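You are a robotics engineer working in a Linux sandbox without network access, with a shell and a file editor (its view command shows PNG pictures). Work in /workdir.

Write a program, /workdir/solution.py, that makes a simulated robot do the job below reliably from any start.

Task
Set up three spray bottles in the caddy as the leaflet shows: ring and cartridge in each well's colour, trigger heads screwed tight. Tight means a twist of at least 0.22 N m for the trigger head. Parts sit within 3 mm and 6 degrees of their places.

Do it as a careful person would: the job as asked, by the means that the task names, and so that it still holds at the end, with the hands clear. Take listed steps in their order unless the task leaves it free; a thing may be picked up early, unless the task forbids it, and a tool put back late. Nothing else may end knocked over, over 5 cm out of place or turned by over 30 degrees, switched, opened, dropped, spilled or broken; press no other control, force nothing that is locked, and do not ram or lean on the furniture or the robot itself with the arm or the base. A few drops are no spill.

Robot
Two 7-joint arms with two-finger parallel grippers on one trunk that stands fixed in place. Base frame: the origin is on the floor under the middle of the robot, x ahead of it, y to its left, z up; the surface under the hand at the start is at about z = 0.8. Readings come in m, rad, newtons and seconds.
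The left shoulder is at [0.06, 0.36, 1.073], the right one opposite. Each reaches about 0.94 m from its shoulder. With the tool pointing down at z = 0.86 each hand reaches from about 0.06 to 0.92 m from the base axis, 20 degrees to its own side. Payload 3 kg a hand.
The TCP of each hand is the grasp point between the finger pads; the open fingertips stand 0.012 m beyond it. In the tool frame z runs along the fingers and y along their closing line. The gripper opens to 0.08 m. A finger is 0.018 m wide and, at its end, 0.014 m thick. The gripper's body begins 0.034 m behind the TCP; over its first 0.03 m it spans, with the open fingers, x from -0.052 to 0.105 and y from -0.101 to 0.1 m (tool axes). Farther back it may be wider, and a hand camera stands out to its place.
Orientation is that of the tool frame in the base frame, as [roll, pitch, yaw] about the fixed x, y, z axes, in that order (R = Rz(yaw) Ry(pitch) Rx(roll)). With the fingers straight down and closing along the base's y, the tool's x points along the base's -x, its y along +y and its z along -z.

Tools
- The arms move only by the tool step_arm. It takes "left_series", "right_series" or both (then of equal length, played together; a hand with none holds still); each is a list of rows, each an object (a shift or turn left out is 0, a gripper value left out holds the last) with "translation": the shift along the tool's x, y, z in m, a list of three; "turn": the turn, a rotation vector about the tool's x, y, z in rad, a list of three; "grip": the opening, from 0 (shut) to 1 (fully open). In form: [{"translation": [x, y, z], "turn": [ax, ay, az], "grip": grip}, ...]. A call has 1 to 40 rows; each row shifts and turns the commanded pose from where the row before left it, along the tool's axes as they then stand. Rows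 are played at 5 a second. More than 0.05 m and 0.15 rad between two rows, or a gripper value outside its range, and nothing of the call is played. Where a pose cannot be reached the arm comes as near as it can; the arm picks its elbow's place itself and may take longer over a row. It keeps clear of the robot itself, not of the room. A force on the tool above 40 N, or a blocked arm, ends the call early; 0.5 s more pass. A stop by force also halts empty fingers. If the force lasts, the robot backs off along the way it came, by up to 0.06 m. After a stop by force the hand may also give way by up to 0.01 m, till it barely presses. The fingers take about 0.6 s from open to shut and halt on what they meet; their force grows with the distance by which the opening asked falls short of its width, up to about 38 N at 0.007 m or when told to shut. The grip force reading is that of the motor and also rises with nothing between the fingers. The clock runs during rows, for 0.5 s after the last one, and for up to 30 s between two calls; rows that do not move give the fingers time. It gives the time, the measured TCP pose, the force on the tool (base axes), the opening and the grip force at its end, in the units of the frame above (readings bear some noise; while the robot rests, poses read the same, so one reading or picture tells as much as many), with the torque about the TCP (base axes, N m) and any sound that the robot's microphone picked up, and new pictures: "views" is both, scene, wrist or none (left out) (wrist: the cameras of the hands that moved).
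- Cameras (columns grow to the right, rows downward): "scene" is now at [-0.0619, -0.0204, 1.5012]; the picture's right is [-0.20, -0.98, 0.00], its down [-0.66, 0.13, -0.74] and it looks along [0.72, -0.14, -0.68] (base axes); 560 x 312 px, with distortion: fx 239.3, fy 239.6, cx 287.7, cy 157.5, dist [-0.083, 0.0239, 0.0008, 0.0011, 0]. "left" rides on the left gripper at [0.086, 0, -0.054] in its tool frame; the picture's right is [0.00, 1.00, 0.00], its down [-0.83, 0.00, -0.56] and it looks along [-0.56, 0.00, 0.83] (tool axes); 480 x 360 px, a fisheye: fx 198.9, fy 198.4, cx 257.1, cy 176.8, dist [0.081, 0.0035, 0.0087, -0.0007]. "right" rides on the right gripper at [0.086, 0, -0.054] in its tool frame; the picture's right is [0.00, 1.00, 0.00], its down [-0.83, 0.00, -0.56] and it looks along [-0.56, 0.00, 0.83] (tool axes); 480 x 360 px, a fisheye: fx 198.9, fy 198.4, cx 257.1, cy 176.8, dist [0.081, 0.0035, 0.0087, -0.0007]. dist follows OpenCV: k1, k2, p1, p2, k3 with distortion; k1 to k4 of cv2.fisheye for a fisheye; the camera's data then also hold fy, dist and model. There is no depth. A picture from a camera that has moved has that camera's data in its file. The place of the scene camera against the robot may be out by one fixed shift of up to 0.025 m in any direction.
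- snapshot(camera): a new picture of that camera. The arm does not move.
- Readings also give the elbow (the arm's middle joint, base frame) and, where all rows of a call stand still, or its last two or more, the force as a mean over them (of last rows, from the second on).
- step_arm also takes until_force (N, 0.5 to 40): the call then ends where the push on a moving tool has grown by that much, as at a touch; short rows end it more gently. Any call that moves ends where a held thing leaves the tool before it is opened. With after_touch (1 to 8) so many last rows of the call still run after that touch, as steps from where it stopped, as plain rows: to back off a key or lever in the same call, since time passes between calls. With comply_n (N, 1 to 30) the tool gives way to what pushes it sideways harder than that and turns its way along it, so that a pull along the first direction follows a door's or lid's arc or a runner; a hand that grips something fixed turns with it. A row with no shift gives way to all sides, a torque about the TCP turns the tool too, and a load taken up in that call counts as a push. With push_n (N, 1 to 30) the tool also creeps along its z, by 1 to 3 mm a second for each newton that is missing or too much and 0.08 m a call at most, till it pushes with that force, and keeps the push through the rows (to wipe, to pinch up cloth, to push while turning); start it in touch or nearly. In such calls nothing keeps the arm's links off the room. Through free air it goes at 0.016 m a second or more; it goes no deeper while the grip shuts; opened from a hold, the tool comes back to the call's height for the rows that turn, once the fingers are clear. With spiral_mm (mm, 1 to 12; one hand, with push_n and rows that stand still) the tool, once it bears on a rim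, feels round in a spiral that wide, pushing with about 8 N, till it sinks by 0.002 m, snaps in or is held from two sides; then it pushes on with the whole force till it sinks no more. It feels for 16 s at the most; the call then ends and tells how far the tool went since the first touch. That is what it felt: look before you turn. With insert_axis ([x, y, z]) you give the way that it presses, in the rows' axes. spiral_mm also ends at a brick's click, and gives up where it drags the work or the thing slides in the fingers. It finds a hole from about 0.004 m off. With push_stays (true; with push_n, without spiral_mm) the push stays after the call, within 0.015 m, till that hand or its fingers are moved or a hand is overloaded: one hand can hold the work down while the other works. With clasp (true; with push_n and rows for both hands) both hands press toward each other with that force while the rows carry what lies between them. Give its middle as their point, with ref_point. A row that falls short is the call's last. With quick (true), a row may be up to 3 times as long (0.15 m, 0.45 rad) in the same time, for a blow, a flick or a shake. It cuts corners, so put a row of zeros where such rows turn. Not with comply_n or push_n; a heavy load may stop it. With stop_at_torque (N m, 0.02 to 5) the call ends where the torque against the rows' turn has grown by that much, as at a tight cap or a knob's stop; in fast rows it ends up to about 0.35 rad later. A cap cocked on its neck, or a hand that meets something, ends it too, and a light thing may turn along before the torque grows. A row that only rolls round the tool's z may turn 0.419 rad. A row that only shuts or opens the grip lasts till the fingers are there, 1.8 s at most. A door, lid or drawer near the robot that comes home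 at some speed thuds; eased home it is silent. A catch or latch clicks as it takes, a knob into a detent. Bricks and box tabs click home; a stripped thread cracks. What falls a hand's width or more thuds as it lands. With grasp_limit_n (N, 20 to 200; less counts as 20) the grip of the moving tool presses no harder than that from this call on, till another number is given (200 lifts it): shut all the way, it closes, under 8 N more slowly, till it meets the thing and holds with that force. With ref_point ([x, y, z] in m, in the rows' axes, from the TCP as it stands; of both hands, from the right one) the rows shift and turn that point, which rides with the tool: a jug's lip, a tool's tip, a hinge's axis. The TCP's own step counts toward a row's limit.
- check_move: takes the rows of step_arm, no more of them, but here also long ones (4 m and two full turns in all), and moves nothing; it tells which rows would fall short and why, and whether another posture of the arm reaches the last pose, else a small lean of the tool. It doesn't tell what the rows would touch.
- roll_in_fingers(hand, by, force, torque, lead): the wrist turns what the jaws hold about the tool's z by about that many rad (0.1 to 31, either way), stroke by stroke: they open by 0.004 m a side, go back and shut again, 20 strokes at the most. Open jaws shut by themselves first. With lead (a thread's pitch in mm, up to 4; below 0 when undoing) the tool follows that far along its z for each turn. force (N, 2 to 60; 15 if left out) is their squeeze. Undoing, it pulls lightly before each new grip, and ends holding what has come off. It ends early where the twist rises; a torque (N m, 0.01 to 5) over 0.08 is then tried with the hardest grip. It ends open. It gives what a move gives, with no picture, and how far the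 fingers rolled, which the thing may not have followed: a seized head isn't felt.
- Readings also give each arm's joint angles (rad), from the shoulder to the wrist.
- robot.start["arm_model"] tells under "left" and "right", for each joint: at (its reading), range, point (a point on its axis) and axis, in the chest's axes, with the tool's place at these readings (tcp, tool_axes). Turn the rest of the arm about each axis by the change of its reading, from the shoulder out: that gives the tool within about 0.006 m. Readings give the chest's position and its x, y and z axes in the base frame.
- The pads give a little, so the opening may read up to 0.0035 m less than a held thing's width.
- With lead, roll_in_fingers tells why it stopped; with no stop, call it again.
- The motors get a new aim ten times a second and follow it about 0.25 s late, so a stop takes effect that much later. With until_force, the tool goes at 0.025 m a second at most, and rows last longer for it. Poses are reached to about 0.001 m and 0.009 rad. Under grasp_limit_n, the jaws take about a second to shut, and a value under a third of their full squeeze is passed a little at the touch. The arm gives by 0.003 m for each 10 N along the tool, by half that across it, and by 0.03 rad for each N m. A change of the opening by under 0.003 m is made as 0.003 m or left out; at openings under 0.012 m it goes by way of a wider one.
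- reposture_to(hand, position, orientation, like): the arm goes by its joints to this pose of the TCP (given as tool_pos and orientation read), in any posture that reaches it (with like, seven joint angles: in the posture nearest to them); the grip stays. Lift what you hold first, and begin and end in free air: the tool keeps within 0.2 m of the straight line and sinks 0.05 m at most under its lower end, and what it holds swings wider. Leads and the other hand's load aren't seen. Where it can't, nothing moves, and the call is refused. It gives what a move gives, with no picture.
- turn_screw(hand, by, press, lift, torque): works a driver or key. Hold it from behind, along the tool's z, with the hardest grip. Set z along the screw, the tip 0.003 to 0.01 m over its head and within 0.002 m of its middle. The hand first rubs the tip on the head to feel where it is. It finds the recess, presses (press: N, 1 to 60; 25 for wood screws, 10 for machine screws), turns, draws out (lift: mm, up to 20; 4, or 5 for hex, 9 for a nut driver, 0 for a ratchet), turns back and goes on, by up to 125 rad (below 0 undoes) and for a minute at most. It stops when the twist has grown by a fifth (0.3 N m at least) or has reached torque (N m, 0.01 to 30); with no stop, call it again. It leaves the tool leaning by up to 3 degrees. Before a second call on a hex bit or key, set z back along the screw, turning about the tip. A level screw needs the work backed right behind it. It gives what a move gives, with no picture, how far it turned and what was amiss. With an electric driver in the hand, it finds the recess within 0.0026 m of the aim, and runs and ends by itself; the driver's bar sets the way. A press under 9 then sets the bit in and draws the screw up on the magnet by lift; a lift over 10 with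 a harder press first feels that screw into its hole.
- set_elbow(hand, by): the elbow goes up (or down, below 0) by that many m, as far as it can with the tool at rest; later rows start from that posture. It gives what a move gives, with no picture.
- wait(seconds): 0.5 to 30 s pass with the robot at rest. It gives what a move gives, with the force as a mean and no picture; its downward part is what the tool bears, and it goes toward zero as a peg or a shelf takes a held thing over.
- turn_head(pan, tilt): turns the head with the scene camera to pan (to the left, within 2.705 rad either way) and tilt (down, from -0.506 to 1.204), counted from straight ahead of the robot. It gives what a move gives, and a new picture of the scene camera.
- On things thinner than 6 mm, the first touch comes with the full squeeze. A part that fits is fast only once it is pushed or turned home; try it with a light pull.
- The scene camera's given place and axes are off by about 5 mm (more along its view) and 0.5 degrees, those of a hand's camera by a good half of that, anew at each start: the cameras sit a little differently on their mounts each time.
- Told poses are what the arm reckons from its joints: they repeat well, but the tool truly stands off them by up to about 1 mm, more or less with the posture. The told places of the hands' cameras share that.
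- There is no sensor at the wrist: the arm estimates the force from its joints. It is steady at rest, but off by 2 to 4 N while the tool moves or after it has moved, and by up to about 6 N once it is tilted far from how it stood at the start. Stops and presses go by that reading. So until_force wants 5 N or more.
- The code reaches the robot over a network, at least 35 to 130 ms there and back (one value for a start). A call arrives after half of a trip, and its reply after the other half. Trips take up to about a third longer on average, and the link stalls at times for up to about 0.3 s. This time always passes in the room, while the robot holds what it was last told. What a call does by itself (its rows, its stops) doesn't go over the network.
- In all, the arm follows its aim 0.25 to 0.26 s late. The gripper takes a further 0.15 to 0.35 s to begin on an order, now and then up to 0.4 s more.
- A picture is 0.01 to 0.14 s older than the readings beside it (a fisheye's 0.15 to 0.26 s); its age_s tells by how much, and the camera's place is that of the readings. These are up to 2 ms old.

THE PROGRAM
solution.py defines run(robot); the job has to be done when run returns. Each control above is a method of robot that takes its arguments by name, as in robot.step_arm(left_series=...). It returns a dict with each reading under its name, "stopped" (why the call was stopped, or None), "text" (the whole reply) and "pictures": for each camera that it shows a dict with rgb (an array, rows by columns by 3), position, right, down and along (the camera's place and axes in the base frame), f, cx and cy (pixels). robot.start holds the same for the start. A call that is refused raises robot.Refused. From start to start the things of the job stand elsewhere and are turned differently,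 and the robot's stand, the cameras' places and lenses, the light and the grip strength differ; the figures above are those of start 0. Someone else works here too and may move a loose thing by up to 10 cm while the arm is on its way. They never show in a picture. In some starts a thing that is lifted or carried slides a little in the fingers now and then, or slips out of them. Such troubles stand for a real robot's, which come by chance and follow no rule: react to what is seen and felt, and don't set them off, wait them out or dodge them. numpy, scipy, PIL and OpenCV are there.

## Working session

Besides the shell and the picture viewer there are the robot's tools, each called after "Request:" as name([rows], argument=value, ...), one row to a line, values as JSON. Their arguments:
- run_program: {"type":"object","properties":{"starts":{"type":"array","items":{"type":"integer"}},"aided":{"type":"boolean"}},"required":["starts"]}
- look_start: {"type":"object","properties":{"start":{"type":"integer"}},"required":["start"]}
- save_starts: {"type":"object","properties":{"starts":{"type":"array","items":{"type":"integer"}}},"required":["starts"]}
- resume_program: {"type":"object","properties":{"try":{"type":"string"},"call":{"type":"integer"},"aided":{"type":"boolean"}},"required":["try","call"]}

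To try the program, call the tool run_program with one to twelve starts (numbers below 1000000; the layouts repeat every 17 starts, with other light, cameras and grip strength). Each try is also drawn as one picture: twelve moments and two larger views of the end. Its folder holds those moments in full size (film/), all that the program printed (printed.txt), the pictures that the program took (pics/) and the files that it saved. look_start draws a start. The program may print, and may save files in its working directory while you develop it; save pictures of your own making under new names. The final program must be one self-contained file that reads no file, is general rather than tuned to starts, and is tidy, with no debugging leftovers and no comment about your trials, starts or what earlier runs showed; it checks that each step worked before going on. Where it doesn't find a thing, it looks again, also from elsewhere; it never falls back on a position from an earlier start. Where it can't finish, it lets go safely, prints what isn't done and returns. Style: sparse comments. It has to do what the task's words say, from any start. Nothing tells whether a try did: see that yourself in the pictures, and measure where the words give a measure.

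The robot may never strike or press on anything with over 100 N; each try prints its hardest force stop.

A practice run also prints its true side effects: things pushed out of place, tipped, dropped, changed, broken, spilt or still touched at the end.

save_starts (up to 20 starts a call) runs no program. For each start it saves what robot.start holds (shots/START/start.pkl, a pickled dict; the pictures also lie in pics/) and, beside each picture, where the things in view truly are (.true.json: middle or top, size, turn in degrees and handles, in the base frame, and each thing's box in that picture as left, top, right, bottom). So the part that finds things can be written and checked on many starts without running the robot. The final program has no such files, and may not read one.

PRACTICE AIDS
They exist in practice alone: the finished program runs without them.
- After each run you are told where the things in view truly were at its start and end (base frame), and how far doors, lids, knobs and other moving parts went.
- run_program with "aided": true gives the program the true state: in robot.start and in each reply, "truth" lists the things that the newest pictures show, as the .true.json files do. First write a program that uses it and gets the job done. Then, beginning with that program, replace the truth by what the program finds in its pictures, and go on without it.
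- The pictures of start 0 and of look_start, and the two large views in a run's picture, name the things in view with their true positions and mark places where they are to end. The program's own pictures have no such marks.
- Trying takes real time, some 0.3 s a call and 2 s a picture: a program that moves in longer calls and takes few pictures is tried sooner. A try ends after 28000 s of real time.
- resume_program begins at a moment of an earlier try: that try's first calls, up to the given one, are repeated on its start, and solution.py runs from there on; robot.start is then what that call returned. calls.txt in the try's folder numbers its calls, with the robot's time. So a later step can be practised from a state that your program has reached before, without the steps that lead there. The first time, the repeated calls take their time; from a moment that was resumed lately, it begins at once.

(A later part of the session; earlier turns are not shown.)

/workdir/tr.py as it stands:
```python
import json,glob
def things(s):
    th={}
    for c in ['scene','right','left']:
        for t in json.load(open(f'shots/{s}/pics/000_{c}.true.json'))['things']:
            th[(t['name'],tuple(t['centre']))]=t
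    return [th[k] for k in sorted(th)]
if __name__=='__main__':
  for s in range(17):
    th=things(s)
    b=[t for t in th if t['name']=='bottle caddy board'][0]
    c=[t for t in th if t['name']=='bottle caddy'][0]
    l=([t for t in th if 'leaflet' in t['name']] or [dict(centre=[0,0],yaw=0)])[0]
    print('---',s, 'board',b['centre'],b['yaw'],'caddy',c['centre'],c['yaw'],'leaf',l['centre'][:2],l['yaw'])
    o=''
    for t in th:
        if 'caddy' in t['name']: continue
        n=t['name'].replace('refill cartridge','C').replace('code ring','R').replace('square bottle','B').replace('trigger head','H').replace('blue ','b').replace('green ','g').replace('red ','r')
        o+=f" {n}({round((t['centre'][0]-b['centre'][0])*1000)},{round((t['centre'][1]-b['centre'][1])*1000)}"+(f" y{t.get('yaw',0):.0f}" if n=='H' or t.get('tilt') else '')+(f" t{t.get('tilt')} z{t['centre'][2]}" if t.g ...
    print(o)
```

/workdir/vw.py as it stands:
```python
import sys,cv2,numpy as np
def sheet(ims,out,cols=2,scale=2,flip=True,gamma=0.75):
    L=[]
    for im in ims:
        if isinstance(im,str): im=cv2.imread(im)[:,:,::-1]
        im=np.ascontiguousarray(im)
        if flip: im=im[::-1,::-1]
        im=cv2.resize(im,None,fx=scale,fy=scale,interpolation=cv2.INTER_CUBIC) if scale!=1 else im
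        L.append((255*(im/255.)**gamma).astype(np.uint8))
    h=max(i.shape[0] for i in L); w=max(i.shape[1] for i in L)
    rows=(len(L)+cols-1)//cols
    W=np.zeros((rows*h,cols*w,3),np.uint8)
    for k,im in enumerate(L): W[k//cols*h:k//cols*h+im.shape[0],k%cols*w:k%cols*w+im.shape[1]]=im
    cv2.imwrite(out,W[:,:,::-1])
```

View /workdir/v/a.png

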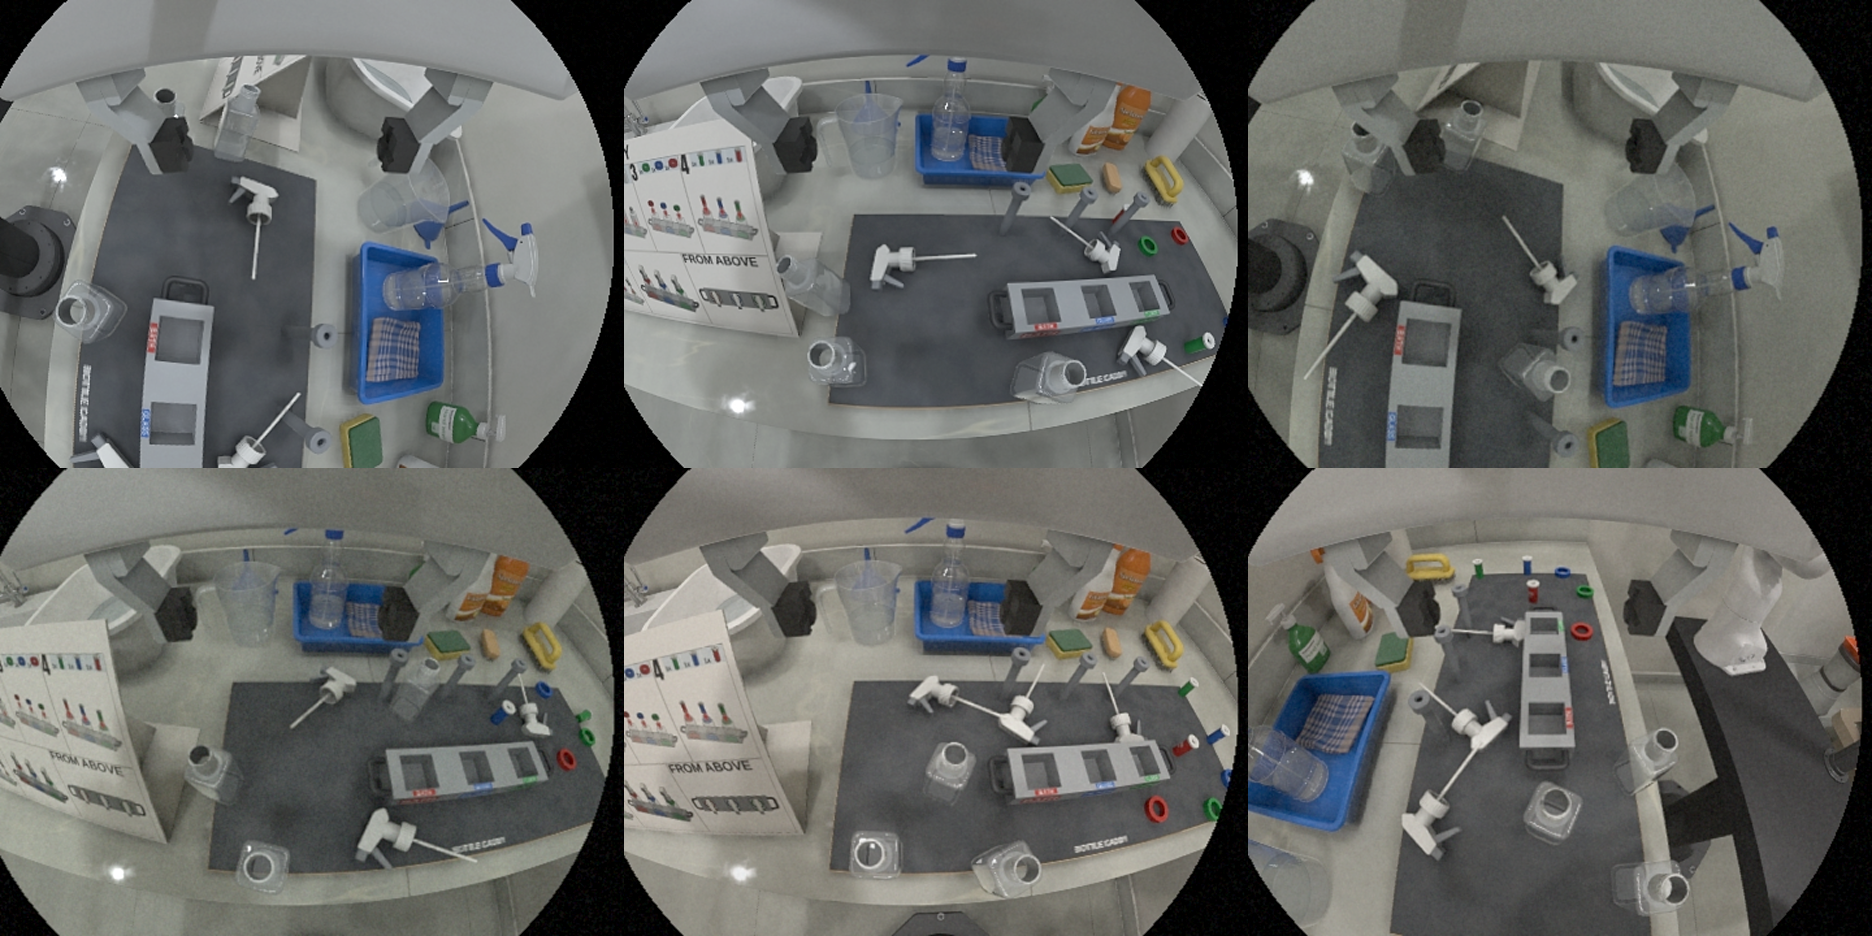

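```bash
cd /workdir; python3 - <<'EOF'
import tr
for s in (0,14): print([t for t in tr.things(s) if 'leaf' in t['name'] or t['name']=='bottle caddy'])
EOF
cat > src/a_geom.py <<'EOF'
"""Sets up three spray bottles in the caddy: bottles, rings, cartridges, then trigger heads."""
import itertools

import cv2
import numpy as np
from scipy.spatial import ConvexHull, cKDTree
from scipy.spatial.transform import Rotation

MM = 0.001
DEG = np.pi / 180
X, Y, Z = np.eye(3)
COUNTER = 0.800
MAT = COUNTER + 12 * MM
COLOURS = ("red", "green", "blue")
CHANNEL = {"red": 0, "green": 1, "blue": 2, "white": 3, "dark": 4}


# ---------------------------------------------------------------- poses

def pose(p=(0, 0, 0), R=np.eye(3)):
    T = np.eye(4)
    T[:3, :3], T[:3, 3] = R, p
    return T


def turn(axis, angle):
    return pose(R=Rotation.from_rotvec(np.asarray(axis) * angle).as_matrix())


def twist(d):
    return pose(d[:3], Rotation.from_rotvec(d[3:]).as_matrix())


def inv(T):
    return np.linalg.inv(T)


def carry(T, points):
    return points @ T[..., :3, :3].swapaxes(-1, -2) + (T[:3, 3] if T.ndim == 2 else T[:, None, :3, 3])


def unit(v):
    return v / np.maximum(np.linalg.norm(v, axis=-1, keepdims=True), 1e-12)


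def rotvec(R):
    return Rotation.from_matrix(R).as_rotvec()


def heading(v):
    return np.arctan2(v[..., 1], v[..., 0])


def wrap(angle, period=2 * np.pi):
    return (angle + period / 2) % period - period / 2


def lean(T):
    return np.arccos(np.clip(T[..., 2, 2], -1, 1))


DOWN = turn(Y, np.pi)


# ---------------------------------------------------------------- shapes (given in mm)

def lathe(*profile, sides=24):
    a = np.arange(sides) * 2 * np.pi / sides
    return np.vstack([np.c_[r * np.cos(a), r * np.sin(a), np.full(sides, z)] for r, z in profile])


def block(x, y, z):
    return np.array(list(itertools.product(x, y, z)), float)


def slab(half, *outline):
    return np.array([(x, y, z) for x, z in outline for y in (-half, half)], float)


def rounded(half_x, half_y, r, z):
    a = (np.arange(16) - np.arange(16) // 4) * np.pi / 6
    corner = np.repeat([(1, 1), (-1, 1), (-1, -1), (1, -1)], 4, axis=0) * (half_x - r, half_y - r)
    return np.c_[corner + r * np.c_[np.cos(a), np.sin(a)], np.full(16, z)]


def square(half, x, y, z):
    return np.array([(x + a * half, y + b * half, z) for a, b in ((1, 1), (-1, 1), (-1, -1), (1, -1))])


def along(a, b, step):
    n = max(1, int(round(np.linalg.norm(b - a) / step)))
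    return a + (b - a) * ((np.arange(n) + 0.5) / n)[:, None]


class Piece:
    """A convex solid of one tone. Holes are outlines on its top face, darker than the face."""

    def __init__(self, points, tone, holes=(), creases=False, clear=False):
        self.hull = ConvexHull(points * MM)
        self.corners = self.hull.points[self.hull.vertices]
        self.planes = np.unique(np.round(self.hull.equations, 7), axis=0)
        self.centre = self.corners.mean(0)
        self.radius = np.linalg.norm(self.corners - self.centre, axis=1).max()
        self.tone, self.holes, self.creases, self.clear = tone, holes, creases, clear

    def edges(self, step):
        """Rows of point, tangent, the two face normals, the way out of the tone, crease flag."""
        hull = self.hull
        for i, near in enumerate(hull.neighbors):
            for k, j in enumerate(near):
                n1, n2 = hull.equations[i, :3], hull.equations[j, :3]
                if i < j and n1 @ n2 < 0.9999:
                    a, b = hull.points[np.delete(hull.simplices[i], k)]
                    for p in along(a, b, step):
                        yield np.r_[p, unit(b - a), n1, n2, unit(n1 + n2), self.creases and n1 @ n2 < 0.6]
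        for hole in self.holes:
            for a, b in zip(hole * MM, np.roll(hole, -1, 0) * MM):
                for p in along(a, b, step):
                    yield np.r_[p, unit(b - a), Z, -Z, np.cross(Z, unit(b - a)), 2]

    def skin(self, step):
        points = []
        for a, b, c in self.hull.points[self.hull.simplices]:
            n = int(max(np.linalg.norm(u - v) for u, v in ((a, b), (b, c), (c, a))) / step * 1.5) + 1
            i, j = np.triu_indices(n + 1)
            points.append(a + np.outer(i, b - a) / n + np.outer(j - i, c - a) / n)
        points = np.vstack([self.corners] + points)
        return points[np.unique(np.floor(points / step), axis=0, return_index=True)[1]]

    def hides(self, eye, points, near=1.2 * MM):
        """Whether the lines from the points to the eye pass through the solid."""
        height = points @ self.planes[:, :3].T + self.planes[:, 3]
        slope = unit(eye - points) @ self.planes[:, :3].T
        with np.errstate(divide="ignore", invalid="ignore"):
            t = -(height + 0.1 * MM) / slope
        enter = np.where(slope < 0, t, -np.inf).max(1)
        leave = np.where(slope >= 0, t, np.inf).min(1)
        return (leave > enter) & (leave > near) & (enter < np.linalg.norm(eye - points, axis=1))


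class Shape:
    def __init__(self, pieces, step):
        self.pieces = pieces
        rows = [np.r_[row, CHANNEL.get(piece.tone, -1)] for piece in pieces for row in piece.edges(step * MM)]
        rows = np.array(rows)
        self.point, self.tangent, self.face1, self.face2, self.out = rows[:, :15].reshape(-1, 5, 3).swapaxes(0, 1)
        self.mark, self.channel = rows[:, 15].astype(int), rows[:, 16].astype(int)
        self.corners = np.vstack([piece.corners for piece in pieces])
        self.centre = (self.corners.min(0) + self.corners.max(0)) / 2
        self.radius = np.linalg.norm(self.corners - self.centre, axis=1).max()
        self.skin = np.vstack([piece.skin(max(4, min(step, 8)) * MM) for piece in pieces if piece.radius < 0.3])

    def hides(self, eye, points):
        hidden = np.zeros(len(points), bool)
        ray = unit(eye - points)
        for piece in self.pieces:
            close = np.linalg.norm(np.cross(piece.centre - points, ray), axis=1) < piece.radius
            if close.any() and not piece.clear:
                hidden[close] |= piece.hides(eye, points[close])
        return hidden

    def outline(self, eye):
        """The edge samples seen from the eye, and which of them border the tone."""
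        first, second = (np.sum((eye - self.point) * face, 1) > 0 for face in (self.face1, self.face2))
        rim = np.where(self.mark == 2, first, first != second)
        seen = np.flatnonzero(rim | (first & second & (self.mark == 1)))
        seen = seen[~self.hides(eye, self.point[seen])]
        return seen, rim[seen]


def ring_shape(colour):
    return Shape([Piece(lathe((22, 0), (22, 10), (15, 13)), colour, holes=[lathe((14.2, 13))])], 4)


def cartridge_shape(colour):
    return Shape([Piece(lathe((10.8, 0), (10.8, 44.5)), colour),
                  Piece(lathe((13.5, 44.5), (13.5, 49)), "white")], 3)


POSTS = [np.array([115, y, 114]) for y in (-120, 0, 120)]
WELLS = [np.array([0, y, 41]) for y in (100, 0, -100)]
SHAPES = {
    "bottle": Shape([
        Piece(np.vstack([rounded(25, 25, 7, 0), rounded(25, 25, 7, 86)]), "glass", creases=True, clear=True),
        Piece(lathe((13.5, 87), (13.5, 116)), "white", holes=[lathe((11.5, 116))], clear=True)], 4),
    "head": Shape([
        Piece(lathe((2.25, 0), (2.25, 95), sides=12), "white"),
        Piece(lathe((18, 95), (18, 116)), "white"),
        Piece(lathe((11.5, 116), (11.5, 133)), "white"),
        Piece(slab(11, (-22, 136), (-12, 133), (41, 133), (41, 153), (20, 156), (-12, 156), (-22, 146)), "white"),
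        Piece(block((41, 54), (-7, 7), (138, 152)), "grey"),
        Piece(slab(6, (26, 133), (36, 133), (50, 105), (44, 103)), "grey")], 4),
    "caddy": Shape([Piece(block((-36, 36), (-144.5, 144.5), (0, 41)), "white", creases=True,
                          holes=[square(26, *well) for well in WELLS])], 7),
    "board": Shape([Piece(block((-160, 160), (-390, 390), (-12, 0)), "dark")]
                   + [Piece(lathe(*profile, sides=16) + post * (1, 1, 0), "grey", creases=True)
                      for post in POSTS for profile in (((7.5, 0), (7.5, 100)), ((13, 100), (13, 114)))], 14),
    "leaflet": Shape([Piece(slab(210, (-95, 0), (95, 0), (42, 265)), "grey", creases=True)], 12),
}
for _colour in COLOURS:
    SHAPES[_colour + " ring"] = ring_shape(_colour)
    SHAPES[_colour + " cartridge"] = cartridge_shape(_colour)


class Body:
    def __init__(self, name, T):
        self.name, self.T, self.shape = name, T, SHAPES[name]
        self.kind = name.split()[-1]
        self.views, self.score = [], 0.0

    @property
    def centre(self):
        return carry(self.T, self.shape.centre)

    @property
    def skin(self):
        return carry(self.T, self.shape.skin)

    def at(self, T):
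        return Body(self.name, T)

    def hides(self, eye, points):
        back = inv(self.T)
        return self.shape.hides(carry(back, eye), carry(back, points))
EOF
cat > src/b_vision.py <<'EOF'


# ---------------------------------------------------------------- pictures

def hand_pieces(opening):
    pieces = [Piece(block((-28, 28), (-106, 106), (-110, -32)), "grey")]
    gap = opening / MM / 2
    for side in (-1, 1):
        tip = block((-10.5, 10.5), (gap - 0.5, gap + 15), (-6, 14))
        root = block((-14, 14), (gap + 6, gap + 30), (-36, -20))
        pieces.append(Piece(np.vstack([tip, root]) * (1, side, 1), "grey"))
    return pieces


class View:
    """A picture of a hand's fisheye; `mount` is that camera's correction, shared by its views."""

    def __init__(self, picture, tool, opening, mount):
        axes = Rotation.from_matrix(np.c_[picture["right"], picture["down"], picture["along"]]).as_matrix()
        self.told, self.tool, self.mount = pose(picture["position"], axes), tool, mount
        self.focus = np.array([picture["f"], picture["fy"]])
        self.middle = np.array([picture["cx"], picture["cy"]])
        self.dist = np.r_[np.asarray(picture["dist"])[::-1], 1]
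        rgb = np.asarray(picture["rgb"], np.float32)
        self.valid = self.free_pixels(rgb.shape, opening)
        self.develop(rgb)

    def free_pixels(self, size, opening):
        v, u = np.mgrid[1.5:size[0]:4, 1.5:size[1]:4]
        flat = (np.c_[u.ravel(), v.ravel()] - self.middle) / self.focus
        table = np.linspace(0, 1.4, 100)
        angle = np.interp(np.linalg.norm(flat, axis=1), table * np.polyval(self.dist, table ** 2), table)
        in_tool = inv(self.tool) @ self.told
        far = carry(in_tool, np.c_[unit(flat) * np.sin(angle)[:, None], np.cos(angle)])
        free = angle < 62 * DEG
        for piece in hand_pieces(opening):
            free &= ~piece.hides(in_tool[:3, 3], far)
        free = cv2.resize(free.reshape(u.shape).astype(np.float32), size[1::-1])
        free[:3], free[-3:], free[:, :3], free[:, -3:] = 0, 0, 0, 0
        return (free > 0.9).astype(np.float32)

    def develop(self, rgb):
        pixels = rgb[self.valid > 0]
        grey = pixels[np.ptp(pixels, axis=1) < 0.25 * pixels.max(1)]
        rgb = rgb / grey.mean(0)
        rgb /= np.percentile(rgb.mean(2)[self.valid > 0], 92)
        self.rgb = cv2.GaussianBlur(rgb, (0, 0), 0.6).astype(np.float32)
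        low, middle, high = np.moveaxis(np.sort(self.rgb, 2), 2, 0)
        hues = np.clip(2.5 * (self.rgb - middle[..., None]) / (high[..., None] + 0.15) - 0.15, 0, 1)
        self.tones = np.dstack([hues, np.minimum(low, 1.3), 1 - np.minimum(high, 1.0)])
        steps = np.linalg.norm(self.rgb[:, 1:] - self.rgb[:, :-1], axis=2)
        self.grain = np.percentile(steps[self.valid[:, 1:] > 0], 35)

    @property
    def T(self):
        return self.told @ twist(self.mount)

    def project(self, points):
        T = self.T
        q = (points - T[:3, 3]) @ T[:3, :3]
        r = np.hypot(q[..., 0], q[..., 1]) + 1e-9
        angle = np.minimum(np.arctan2(r, q[..., 2]), 1.5)
        return q[..., :2] * (angle * np.polyval(self.dist, angle ** 2) / r)[..., None] * self.focus + self.middle


def sample(image, uv, how=cv2.INTER_LINEAR):
    return cv2.remap(image, uv.astype(np.float32), None, how)


class Edges:
    """Where a body's edges should lie in a view, and where the picture has them."""

    def __init__(self, body, view, reach, others=()):
        shape, eye = body.shape, view.T[:3, 3]
        seen, rim = shape.outline(carry(inv(body.T), eye))
        self.total = len(seen)
        points = carry(body.T, shape.point[seen])
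        uv = view.project(points)
        keep = sample(view.valid, uv[:, None])[:, 0] > 0.99 if len(seen) else np.zeros(0, bool)
        for other in others:
            if keep.any() and np.linalg.norm(np.cross(other.centre - eye, unit(body.centre - eye))) < (
                    other.shape.radius + shape.radius):
                keep[keep] = ~other.hides(eye, points[keep])
        self.count = keep.sum()
        if self.count < 6:
            self.count = 0
            return
        seen, rim, uv, self.points = seen[keep], rim[keep], uv[keep], points[keep]
        slope = (view.project(self.points[:, None] + 1e-5 * np.eye(3)) - uv[:, None]) / 1e-5
        run, out = (np.einsum("ni,nij->nj", v[seen] @ body.T[:3, :3].T, slope) for v in (shape.tangent, shape.out))
        self.length = np.linalg.norm(run, axis=1) / np.linalg.norm(slope, axis=(1, 2)) * np.sqrt(2)
        run = unit(run)
        normal = run[:, ::-1] * (1, -1)
        normal *= np.where(np.sum(normal * out, 1) < 0, -1, 1)[:, None]
        self.slope = np.einsum("nij,nj->ni", slope, normal)
        self.uv, self.normal = uv, normal
        self.trace(view, run, np.where(rim, shape.channel[seen], -1), reach)

    def trace(self, view, run, channel, reach):
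        steps = np.arange(-np.ceil(reach) - 1.5, np.ceil(reach) + 1.6, 0.5)
        line = self.uv[:, None] + steps[:, None] * self.normal[:, None]
        rgb = sum(sample(view.rgb, line + s * run[:, None], cv2.INTER_CUBIC) for s in (-1, 0, 1)) / 3
        strength = np.linalg.norm(rgb[:, 2:] - rgb[:, :-2], axis=2)
        tones = np.dstack([sample(view.tones[..., :4], line), sample(view.tones[..., 4], line)])
        tone = tones[np.arange(self.count), :, channel]
        falls = (tone[:, :-2] > tone[:, 2:]) | (channel < 0)[:, None]
        rows, steps = np.arange(self.count), steps[2:-2]
        inner = strength[:, 1:-1]
        peak = (inner >= strength[:, :-2]) & (inner > strength[:, 2:])
        merit = peak * np.where(falls[:, 1:-1], 1, np.where(channel < 3, 0.05, 0.2)[:, None])
        merit = merit * np.sqrt(inner) * np.exp(-0.7 * (steps / reach) ** 2)
        best = merit.argmax(1)
        a, b, c = (strength[rows, best + k] for k in range(3))
        self.miss = steps[best] + 0.25 * (a - c) / np.minimum(a - 2 * b + c, -1e-6)
        self.trust = (merit[rows, best] > 0) * b ** 2 / (b ** 2 + (2.5 * view.grain) ** 2) * np.minimum(self.length, 1)
        self.trust *= np.where(falls[rows, best + 1], 1, np.where(channel < 3, 0.05, 0.5))


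def support(body, views, others=()):
    """The share of the body's visible edges that the pictures bear out."""
    found = expected = 0.0
    for view in views:
        edges = Edges(body, view, 3, others)
        if edges.count:
            weight = 1 / np.linalg.norm(body.centre - view.T[:3, 3]) ** 2
            found += weight * np.sum(edges.trust * np.exp(-(edges.miss / 0.9) ** 2))
            expected += weight * np.minimum(edges.length, 1).sum()
    return found / expected if expected else 0.0


FLAT = np.array([20 * MM, 20 * MM, 0.1 * MM, 0.05 * DEG, 0.05 * DEG, 20 * DEG])
FREE = np.array([20 * MM, 20 * MM, 10 * MM, 15 * DEG, 15 * DEG, 20 * DEG])
MOUNT = np.array([2.5 * MM, 2.5 * MM, 3 * MM, 0.3 * DEG, 0.3 * DEG, 0.3 * DEG])
COARSE, FINE = (6, 5, 4, 3, 2, 2, 1.5), (3, 2, 2, 1.5)


def fit(bodies, views, slack, reaches=COARSE, others=(), frame=None, mounts=()):
    """Moves the bodies, and the given camera mounts, till the edges match the pictures.

    The slack tells how far a body may shift and turn, about the frame's origin and axes.
    """
    size = 6 * (len(bodies) + len(mounts))
    spread = np.r_[np.broadcast_to(slack, (len(bodies), 6)).ravel(), np.tile(MOUNT, len(mounts))]
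    frames = [pose(body.centre) if frame is None else frame for body in bodies]
    begin = [body.T for body in bodies]
    state = np.r_[np.zeros(6 * len(bodies)), np.ravel(mounts)]
    for reach in reaches:
        blocks = []
        for (i, body), view in itertools.product(enumerate(bodies), views):
            edges = Edges(body, view, reach, [b for b in (*bodies, *others) if b is not body])
            if not edges.count:
                continue
            J = np.zeros((edges.count, size))
            pivots = [(i, frames[i] @ pose(state[6 * i:6 * i + 3]), 1)]
            pivots += [(len(bodies) + k, view.T, -1) for k, mount in enumerate(mounts) if mount is view.mount]
            for k, F, sign in pivots:
                lever = np.cross(edges.points - F[:3, 3], edges.slope)
                J[:, 6 * k:6 * k + 6] = sign * np.c_[edges.slope @ F[:3, :3], lever @ F[:3, :3]]
            blocks.append((J, edges.miss, edges.trust))
        if not blocks:
            return
        J, miss, trust = (np.concatenate(part) for part in zip(*blocks))
        step = np.zeros(size)
        for scale in (reach, reach / 2, reach / 3):
            weight = trust / (1 + ((miss - J @ step) / scale) ** 2) ** 2 / (0.25 * reach + 0.4) ** 2
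            step = np.linalg.solve((J.T * weight) @ J + np.diag(spread ** -2),
                                   J.T @ (weight * miss) - state / spread ** 2)
        state += step
        for i, body in enumerate(bodies):
            body.T = frames[i] @ twist(state[6 * i:6 * i + 6]) @ inv(frames[i]) @ begin[i]
        for mount, value in zip(mounts, state[6 * len(bodies):].reshape(-1, 6)):
            mount[:] = value
EOF
cat > dev.py <<'EOF'
import pickle,glob,os,time,sys
import numpy as np, cv2
np.set_printoptions(suppress=True,linewidth=200,precision=4)
for f in sorted(glob.glob('/workdir/src/*.py')): exec(compile(open(f).read(),f,'exec'))
from vw import sheet
def load(run,widths=None,mounts=None):
    if isinstance(run,int): run=os.path.basename((glob.glob(f'/workdir/runs/018_start{run}')+glob.glob(f'/workdir/runs/019_start{run}'))[0])
    S=pickle.load(open(f'/workdir/runs/{run}/shots.pkl','rb'))
    M=mounts or {'left':np.zeros(6),'right':np.zeros(6)}
    V=[]
    for i,s in enumerate(S):
        v=View(s,pose(*s['tool']),0.08 if widths is None else widths[i],M[s['hand']]); v.raw=s['rgb']; v.tag=s['tag']; v.truth=s['truth']; v.hand=s['hand']; V.append(v)
    th={(t['name'],tuple(t['centre'])):t for s in S for t in (s['truth'] or [])}
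    return V,M,list(th.values())
def draw(v,bodies,k=3,crop=None,others=(),found=False,gamma=0.75):
    im=cv2.resize((255*np.clip(v.rgb/1.3,0,1)**gamma).astype(np.uint8),None,fx=k,fy=k,interpolation=cv2.INTER_CUBIC)
    for b in bodies:
        e=Edges(b,v,2,[o for o in list(bodies)+list(others) if o is not b])
        if not e.count: continue
        for p,n,m,t in zip(e.uv,e.normal,e.miss,e.trust):
            cv2.circle(im,tuple(np.round(((p+.5)*k-.5)*4).astype(int)),3,(255,255,0) if t*np.exp(-(m/.9)**2)>.4 else (255,0,255),-1,shift=2)
    if crop is not None:
        c,r=crop; c=v.project(np.array(c)); im=cv2.getRectSubPix(im,(int(2*r*k),int(2*r*k)),tuple(map(float,c*k)))
    return im
EOF
cat > t1.py <<'EOF'
from dev import *
V,M,th=load(14)
t0=time.time()
g=lambda n:[t for t in th if t['name']==n][0]
c=Body('caddy',pose(np.r_[g('bottle caddy')['centre'][:2],MAT])); b=Body('board',pose(np.r_[g('bottle caddy board')['centre'][:2],MAT]))
l=Body('leaflet',pose([0.572,0.481,COUNTER])@turn(Z,2*DEG))
fit([c,b],V,FLAT,COARSE,mounts=list(M.values())); print(time.time()-t0,{k:v*1000 for k,v in M.items()},c.T[:3,3],b.T[:3,3],support(c,V),support(b,V),[round(v.grain,3) for v in V])
ims=[draw(V[i],[c,b,l],2) for i in (1,6,7)]
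m=V[1]; ims.append(cv2.resize((m.raw*(0.4+0.6*m.valid[...,None])).astype(np.uint8),None,fx=2,fy=2))
sheet(ims,'v/a.png',2,1,gamma=1)
EOF
python3 t1.py
```

```text
[{'name': 'bottle caddy', 'centre': [0.685, -0.13, 0.833], 'size': [0.359, 0.072, 0.041], 'yaw': -90.0, 'tilt': 0, 'foot_top_z': [0.812, 0.853], 'box': [23, 141, 114, 175]}, {'name': 'bottle caddy leaflet', 'centre': [0.709, 0.513, 0.933], 'size': [0.42, 0.193, 0.265], 'yaw': -77.0, 'tilt': 0, 'foot_top_z': [0.8, 1.065], 'box': [212, 98, 463, 295]}]
[{'name': 'bottle caddy', 'centre': [0.535, -0.18, 0.833], 'size': [0.359, 0.072, 0.041], 'yaw': -90.0, 'tilt': 0, 'foot_top_z': [0.812, 0.853], 'box': [26, 142, 153, 189]}, {'name': 'bottle caddy leaflet', 'centre': [0.572, 0.481, 0.933], 'size': [0.42, 0.193, 0.265], 'yaw': -88.0, 'tilt': 0, 'foot_top_z': [0.8, 1.065], 'box': [290, 128, 510, 337]}]
0.877666711807251 {'left': array([-1.6606, -3.5759, -3.6164, -3.5099,  9.2836, -6.2742]), 'right': array([-1.2321,  2.5221,  0.7116, -1.2088,  3.5183,  0.8496])} [ 0.5348 -0.1792  0.8121] [ 0.5708 -0.1792  0.8119] 0.823777763133373 0.5548033837948299 [np.float32(0.01), np.float32(0.009), np.float32(0.011), np.float32(0.01), np.float32(0.01), np.float32(0.011), np.float32(0.018), np.float32(0.014), np.float32(0.017), np.float32(0.016)]
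```

View /workdir/v/a.png

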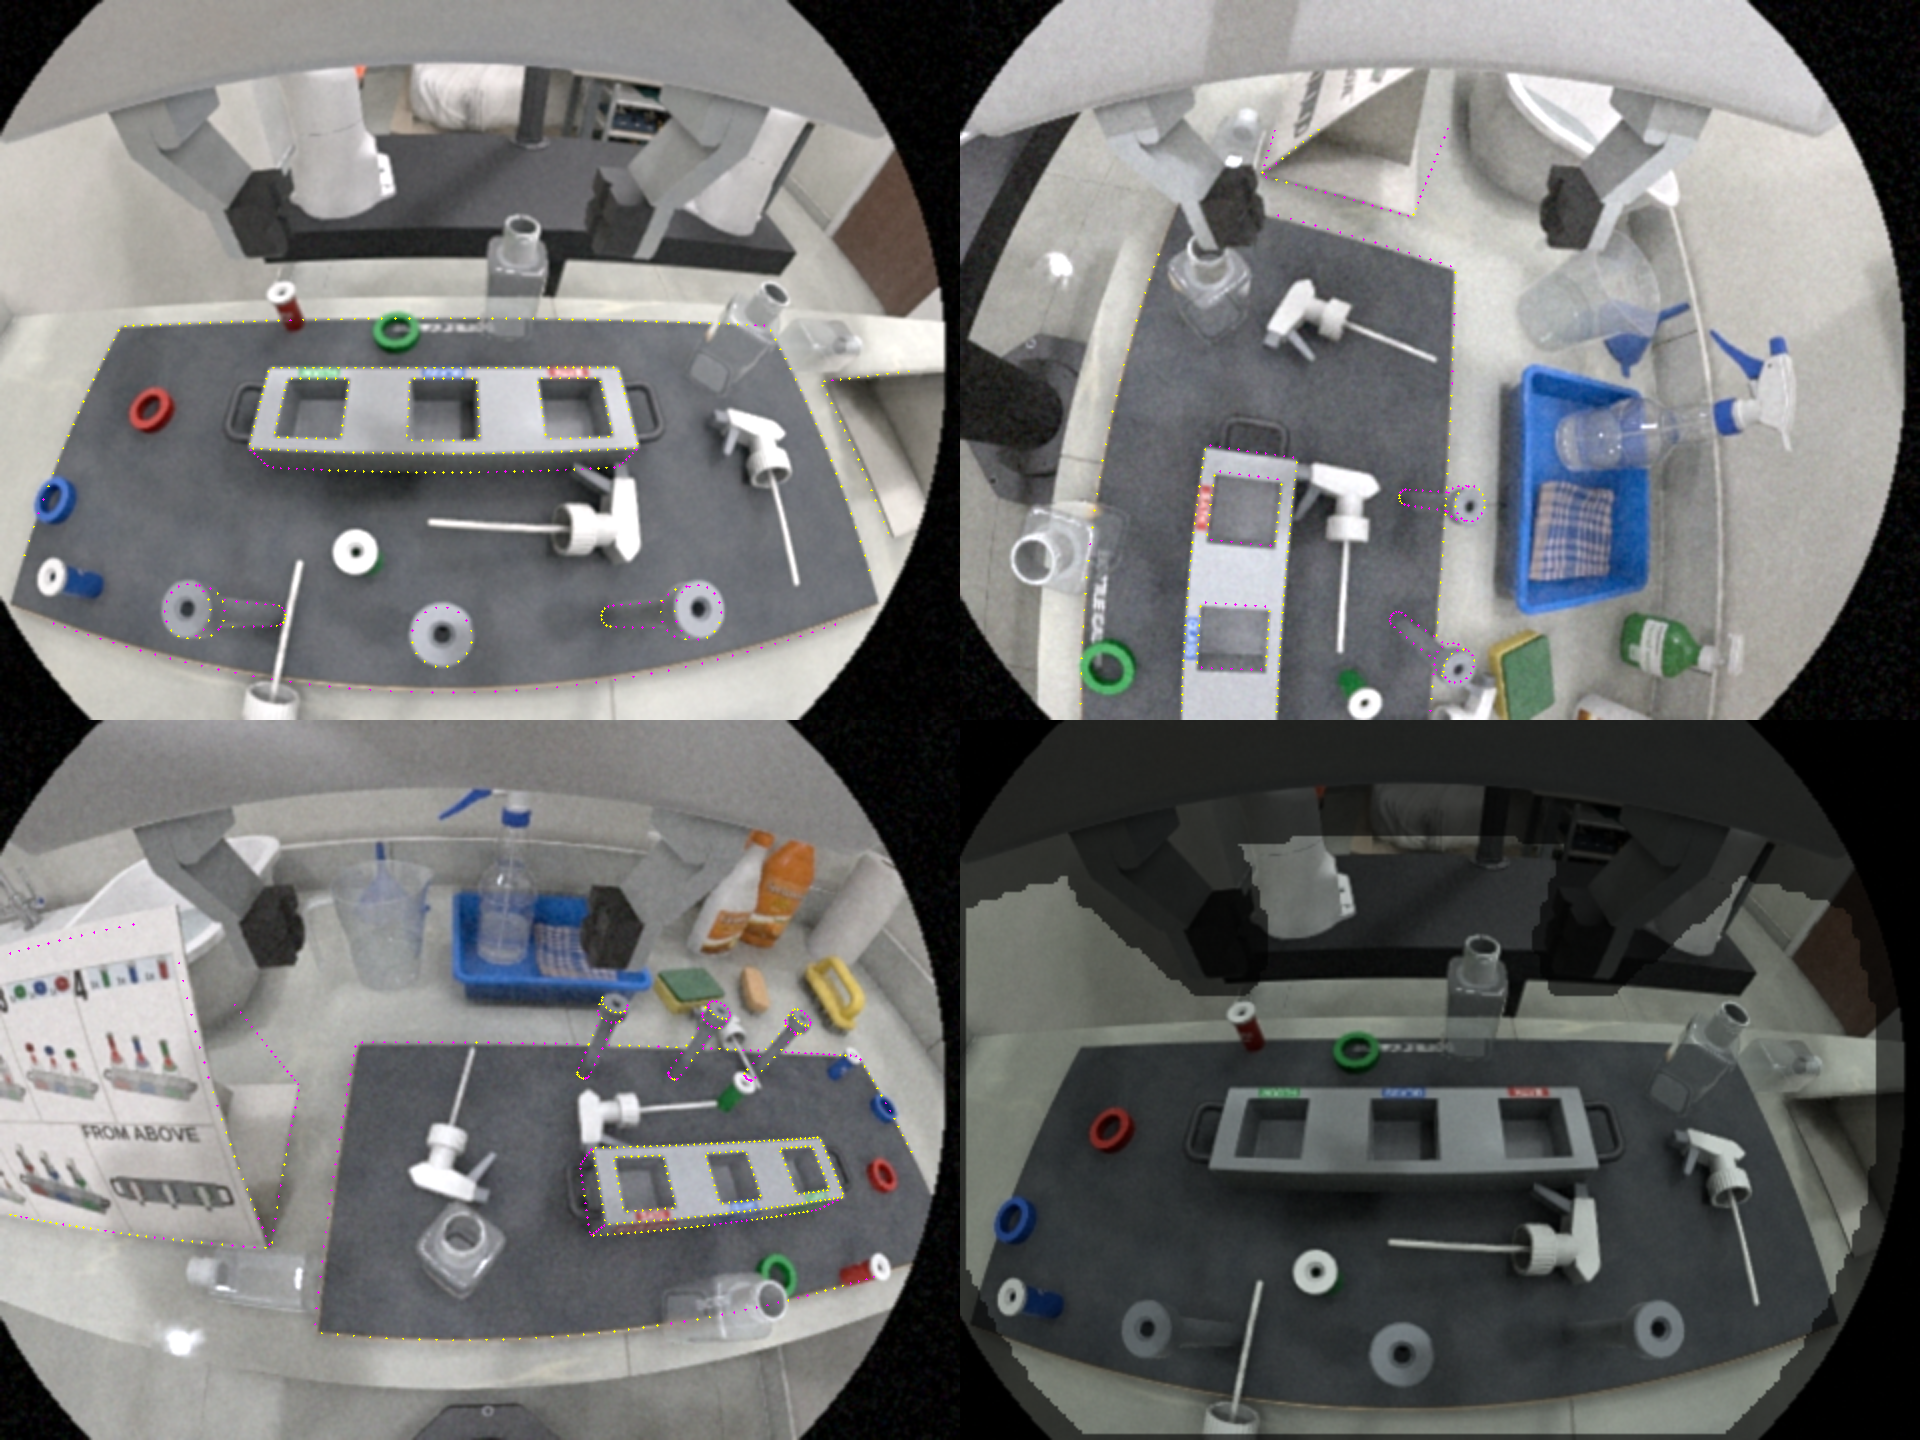

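```bash
cd /workdir
sed -i 's/block((-28, 28), (-106, 106), (-110, -32))/block((-22, 22), (-104, 104), (-110, -33))/' src/b_vision.py
cat > dims.py <<'EOF'
from dev import *
import dev
def score(shape,items):
    a=b=0
    for body,V,oth in items:
        body.shape=shape
        for v in V:
            e=Edges(body,v,3,oth)
            if e.count:
                w=1/np.linalg.norm(body.centre-v.T[:3,3])**2
                a+=w*np.sum(e.trust*np.exp(-(e.miss/1.2)**2)); b+=w*np.minimum(e.length,1).sum()
    return a/b
def tune(make,x,items,refit,steps,rounds=2,names=None):
    x=np.array(x,float)
    for r in range(rounds):
        sh=make(*x)
        for it in items: it[0].shape=sh
        refit()
        for i in range(len(x)):
            if not steps[i]: continue
            ds=np.array([-2,-1,0,1,2])*steps[i]/(1+r*.5); s=[]
            for d in ds:
                y=x.copy(); y[i]+=d; s.append(score(make(*y),items))
            s=np.array(s); k=s.argmax()
            if 0<k<4: x[i]+=ds[k]+(ds[1]-ds[0])*.5*(s[k-1]-s[k+1])/(s[k-1]-2*s[k]+s[k+1])
            else: x[i]+=ds[k]
        print(np.round(x,2),round(score(make(*x),items),4),flush=True)
    sh=make(*x)
    for it in items: it[0].shape=sh
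    return x
def truth_bodies(th):
    g=lambda n:[t for t in th if t['name']==n][0]
    return Body('caddy',pose(np.r_[g('bottle caddy')['centre'][:2],MAT])),Body('board',pose(np.r_[g('bottle caddy board')['centre'][:2],MAT]))
EOF
cat > t2.py <<'EOF'
from dims import *
D=[]
for s in (14,0,9,13,5):
    V,M,th=load(s); c,b=truth_bodies(th); D.append((V,M,c,b,th))
mk_c=lambda w,l,h,s,p,z0:Shape([Piece(block((-w,w),(-l,l),(z0,h)),"white",creases=True,holes=[square(s,0,y,h) for y in (-p,0,p)])],7)
mk_b=lambda w,l,px,py,rs,rc,z0,z1,rh:Shape([Piece(block((-w,w),(-l,l),(-.5,0)),"dark")]+[Piece(lathe(*pr,sides=16)+(px,y,0),"grey",creases=True,holes=ho and [lathe((rh,z1),sides=12)+(px,y,0)]) for y in (-py,0,py) for pr,ho in ((((rs,0),(rs,z0)),()),(((rc,z0),(rc,z1)),1))],14)
xc=[36,144.5,41,26,100,0]; xb=[159,389,115,120,7.5,13,104,114,4]
def refit():
    for V,M,c,b,th in D: fit([c,b],V,FLAT,FINE,mounts=list(M.values()))
for V,M,c,b,th in D: b.shape=mk_b(*xb); fit([c,b],V,FLAT,COARSE,mounts=list(M.values()))
for k in range(2):
    xb=tune(mk_b,xb,[(b,V,[c]) for V,M,c,b,th in D],refit,[.7,.7,.7,.7,.5,.5,2,1,.5],1)
    xc=tune(mk_c,xc,[(c,V,[b]) for V,M,c,b,th in D],refit,[.3,.4,.5,.3,.3,0],1)
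for V,M,c,b,th in D:
    c0,b0=truth_bodies(th); print((c.T-c0.T)[:3,3]*1000,(b.T-b0.T)[:3,3]*1000,np.round(M['right']*1000,1),np.round(M['left']*1000,1))
it=[]
for V,M,c,b,th in D:
    t=[t for t in th if 'leaflet' in t['name']]
    if t: it.append((Body('leaflet',pose(np.r_[t[0]['centre'][:2],COUNTER])@turn(Z,(t[0]['yaw']+90)*DEG)),V[6:],[]))
mk=lambda w,f,r,a,h,r2:Shape([Piece(slab(w,(f,2),(r2,2),(a,h)),"grey",creases=True),Piece(slab(w,(f,0),(r,0),(r,2),(f,2)),"grey")],12)
tune(mk,[210,-96,96,50,265,60],it,lambda:0,[2,2,2,6,2,8],3)
sheet([draw(it[k][1][i],[it[k][0]],2) for k,i in ((0,0),(0,1),(1,1),(2,0))],'v/a.png',2,.8,gamma=1)
EOF
time python3 t2.py
```

```text
[158.45 389.42 114.89 119.97   7.68  14.   103.08 114.74   3.89] 0.763
[ 36.01 145.08  40.84  25.96 100.14   0.  ] 0.8605
[158.32 389.3  114.88 119.95   7.68  13.94 102.8  114.61   3.9 ] 0.769
[ 36.01 145.14  40.71  25.98 100.17   0.  ] 0.8611
[-0.0477  0.8027  0.2488] [ 0.0691  0.7487 -0.0366] [-1.1  2.4  1.2 -1.   3.   1.1] [-0.7 -3.8 -2.7 -4.1  6.8 -6.4]
[-0.4877 -0.431  -0.0533] [-0.2823 -0.5223  0.0323] [ 1.  -1.2 -3.9 -2.6 -6.2 -0.1] [ 2.5 -1.1 -1.7  3.7  2.6  0. ]
[ 1.2457 -0.9863 -0.0847] [ 1.3715 -1.0186  0.043 ] [ 2.1  1.  -0.6 -0.8 -0.1 -0.5] [ 2.6  3.3 -3.5  1.1  3.4 -4. ]
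[-0.5776 -0.1127 -0.2325] [-0.3836 -0.0319 -0.0241] [ 2.6  1.2 -4.5  0.2  4.2 -4.6] [-2.1  0.7 -3.1  0.6 -1.9  0.6]
[-0.8161 -0.6146  0.0963] [-0.6782 -0.6764  0.155 ] [ 2.6 -1.2 -4.8 -4.4 -2.  -3. ] [ -0.7  -3.7 -10.8  -2.5   3.9  -0.9]
[207.   -96.53  97.68  53.81 267.41  50.5 ] 0.6639
[206.67 -96.65  97.77  54.48 267.29  49.66] 0.6648
[206.55 -96.67  98.28  54.9  267.11  52.23] 0.6701Traceback (most recent call last):
  File "/workdir/t2.py", line 22, in <module>
    sheet([draw(it[k][1][i],[it[k][0]],2) for k,i in ((0,0),(0,1),(1,1),(2,0))],'v/a.png',2,.8,gamma=1)
                ~~^^^
IndexError: list index out of range

real	1m51.522s
user	2m3.216s
sys	0m0.655s
```

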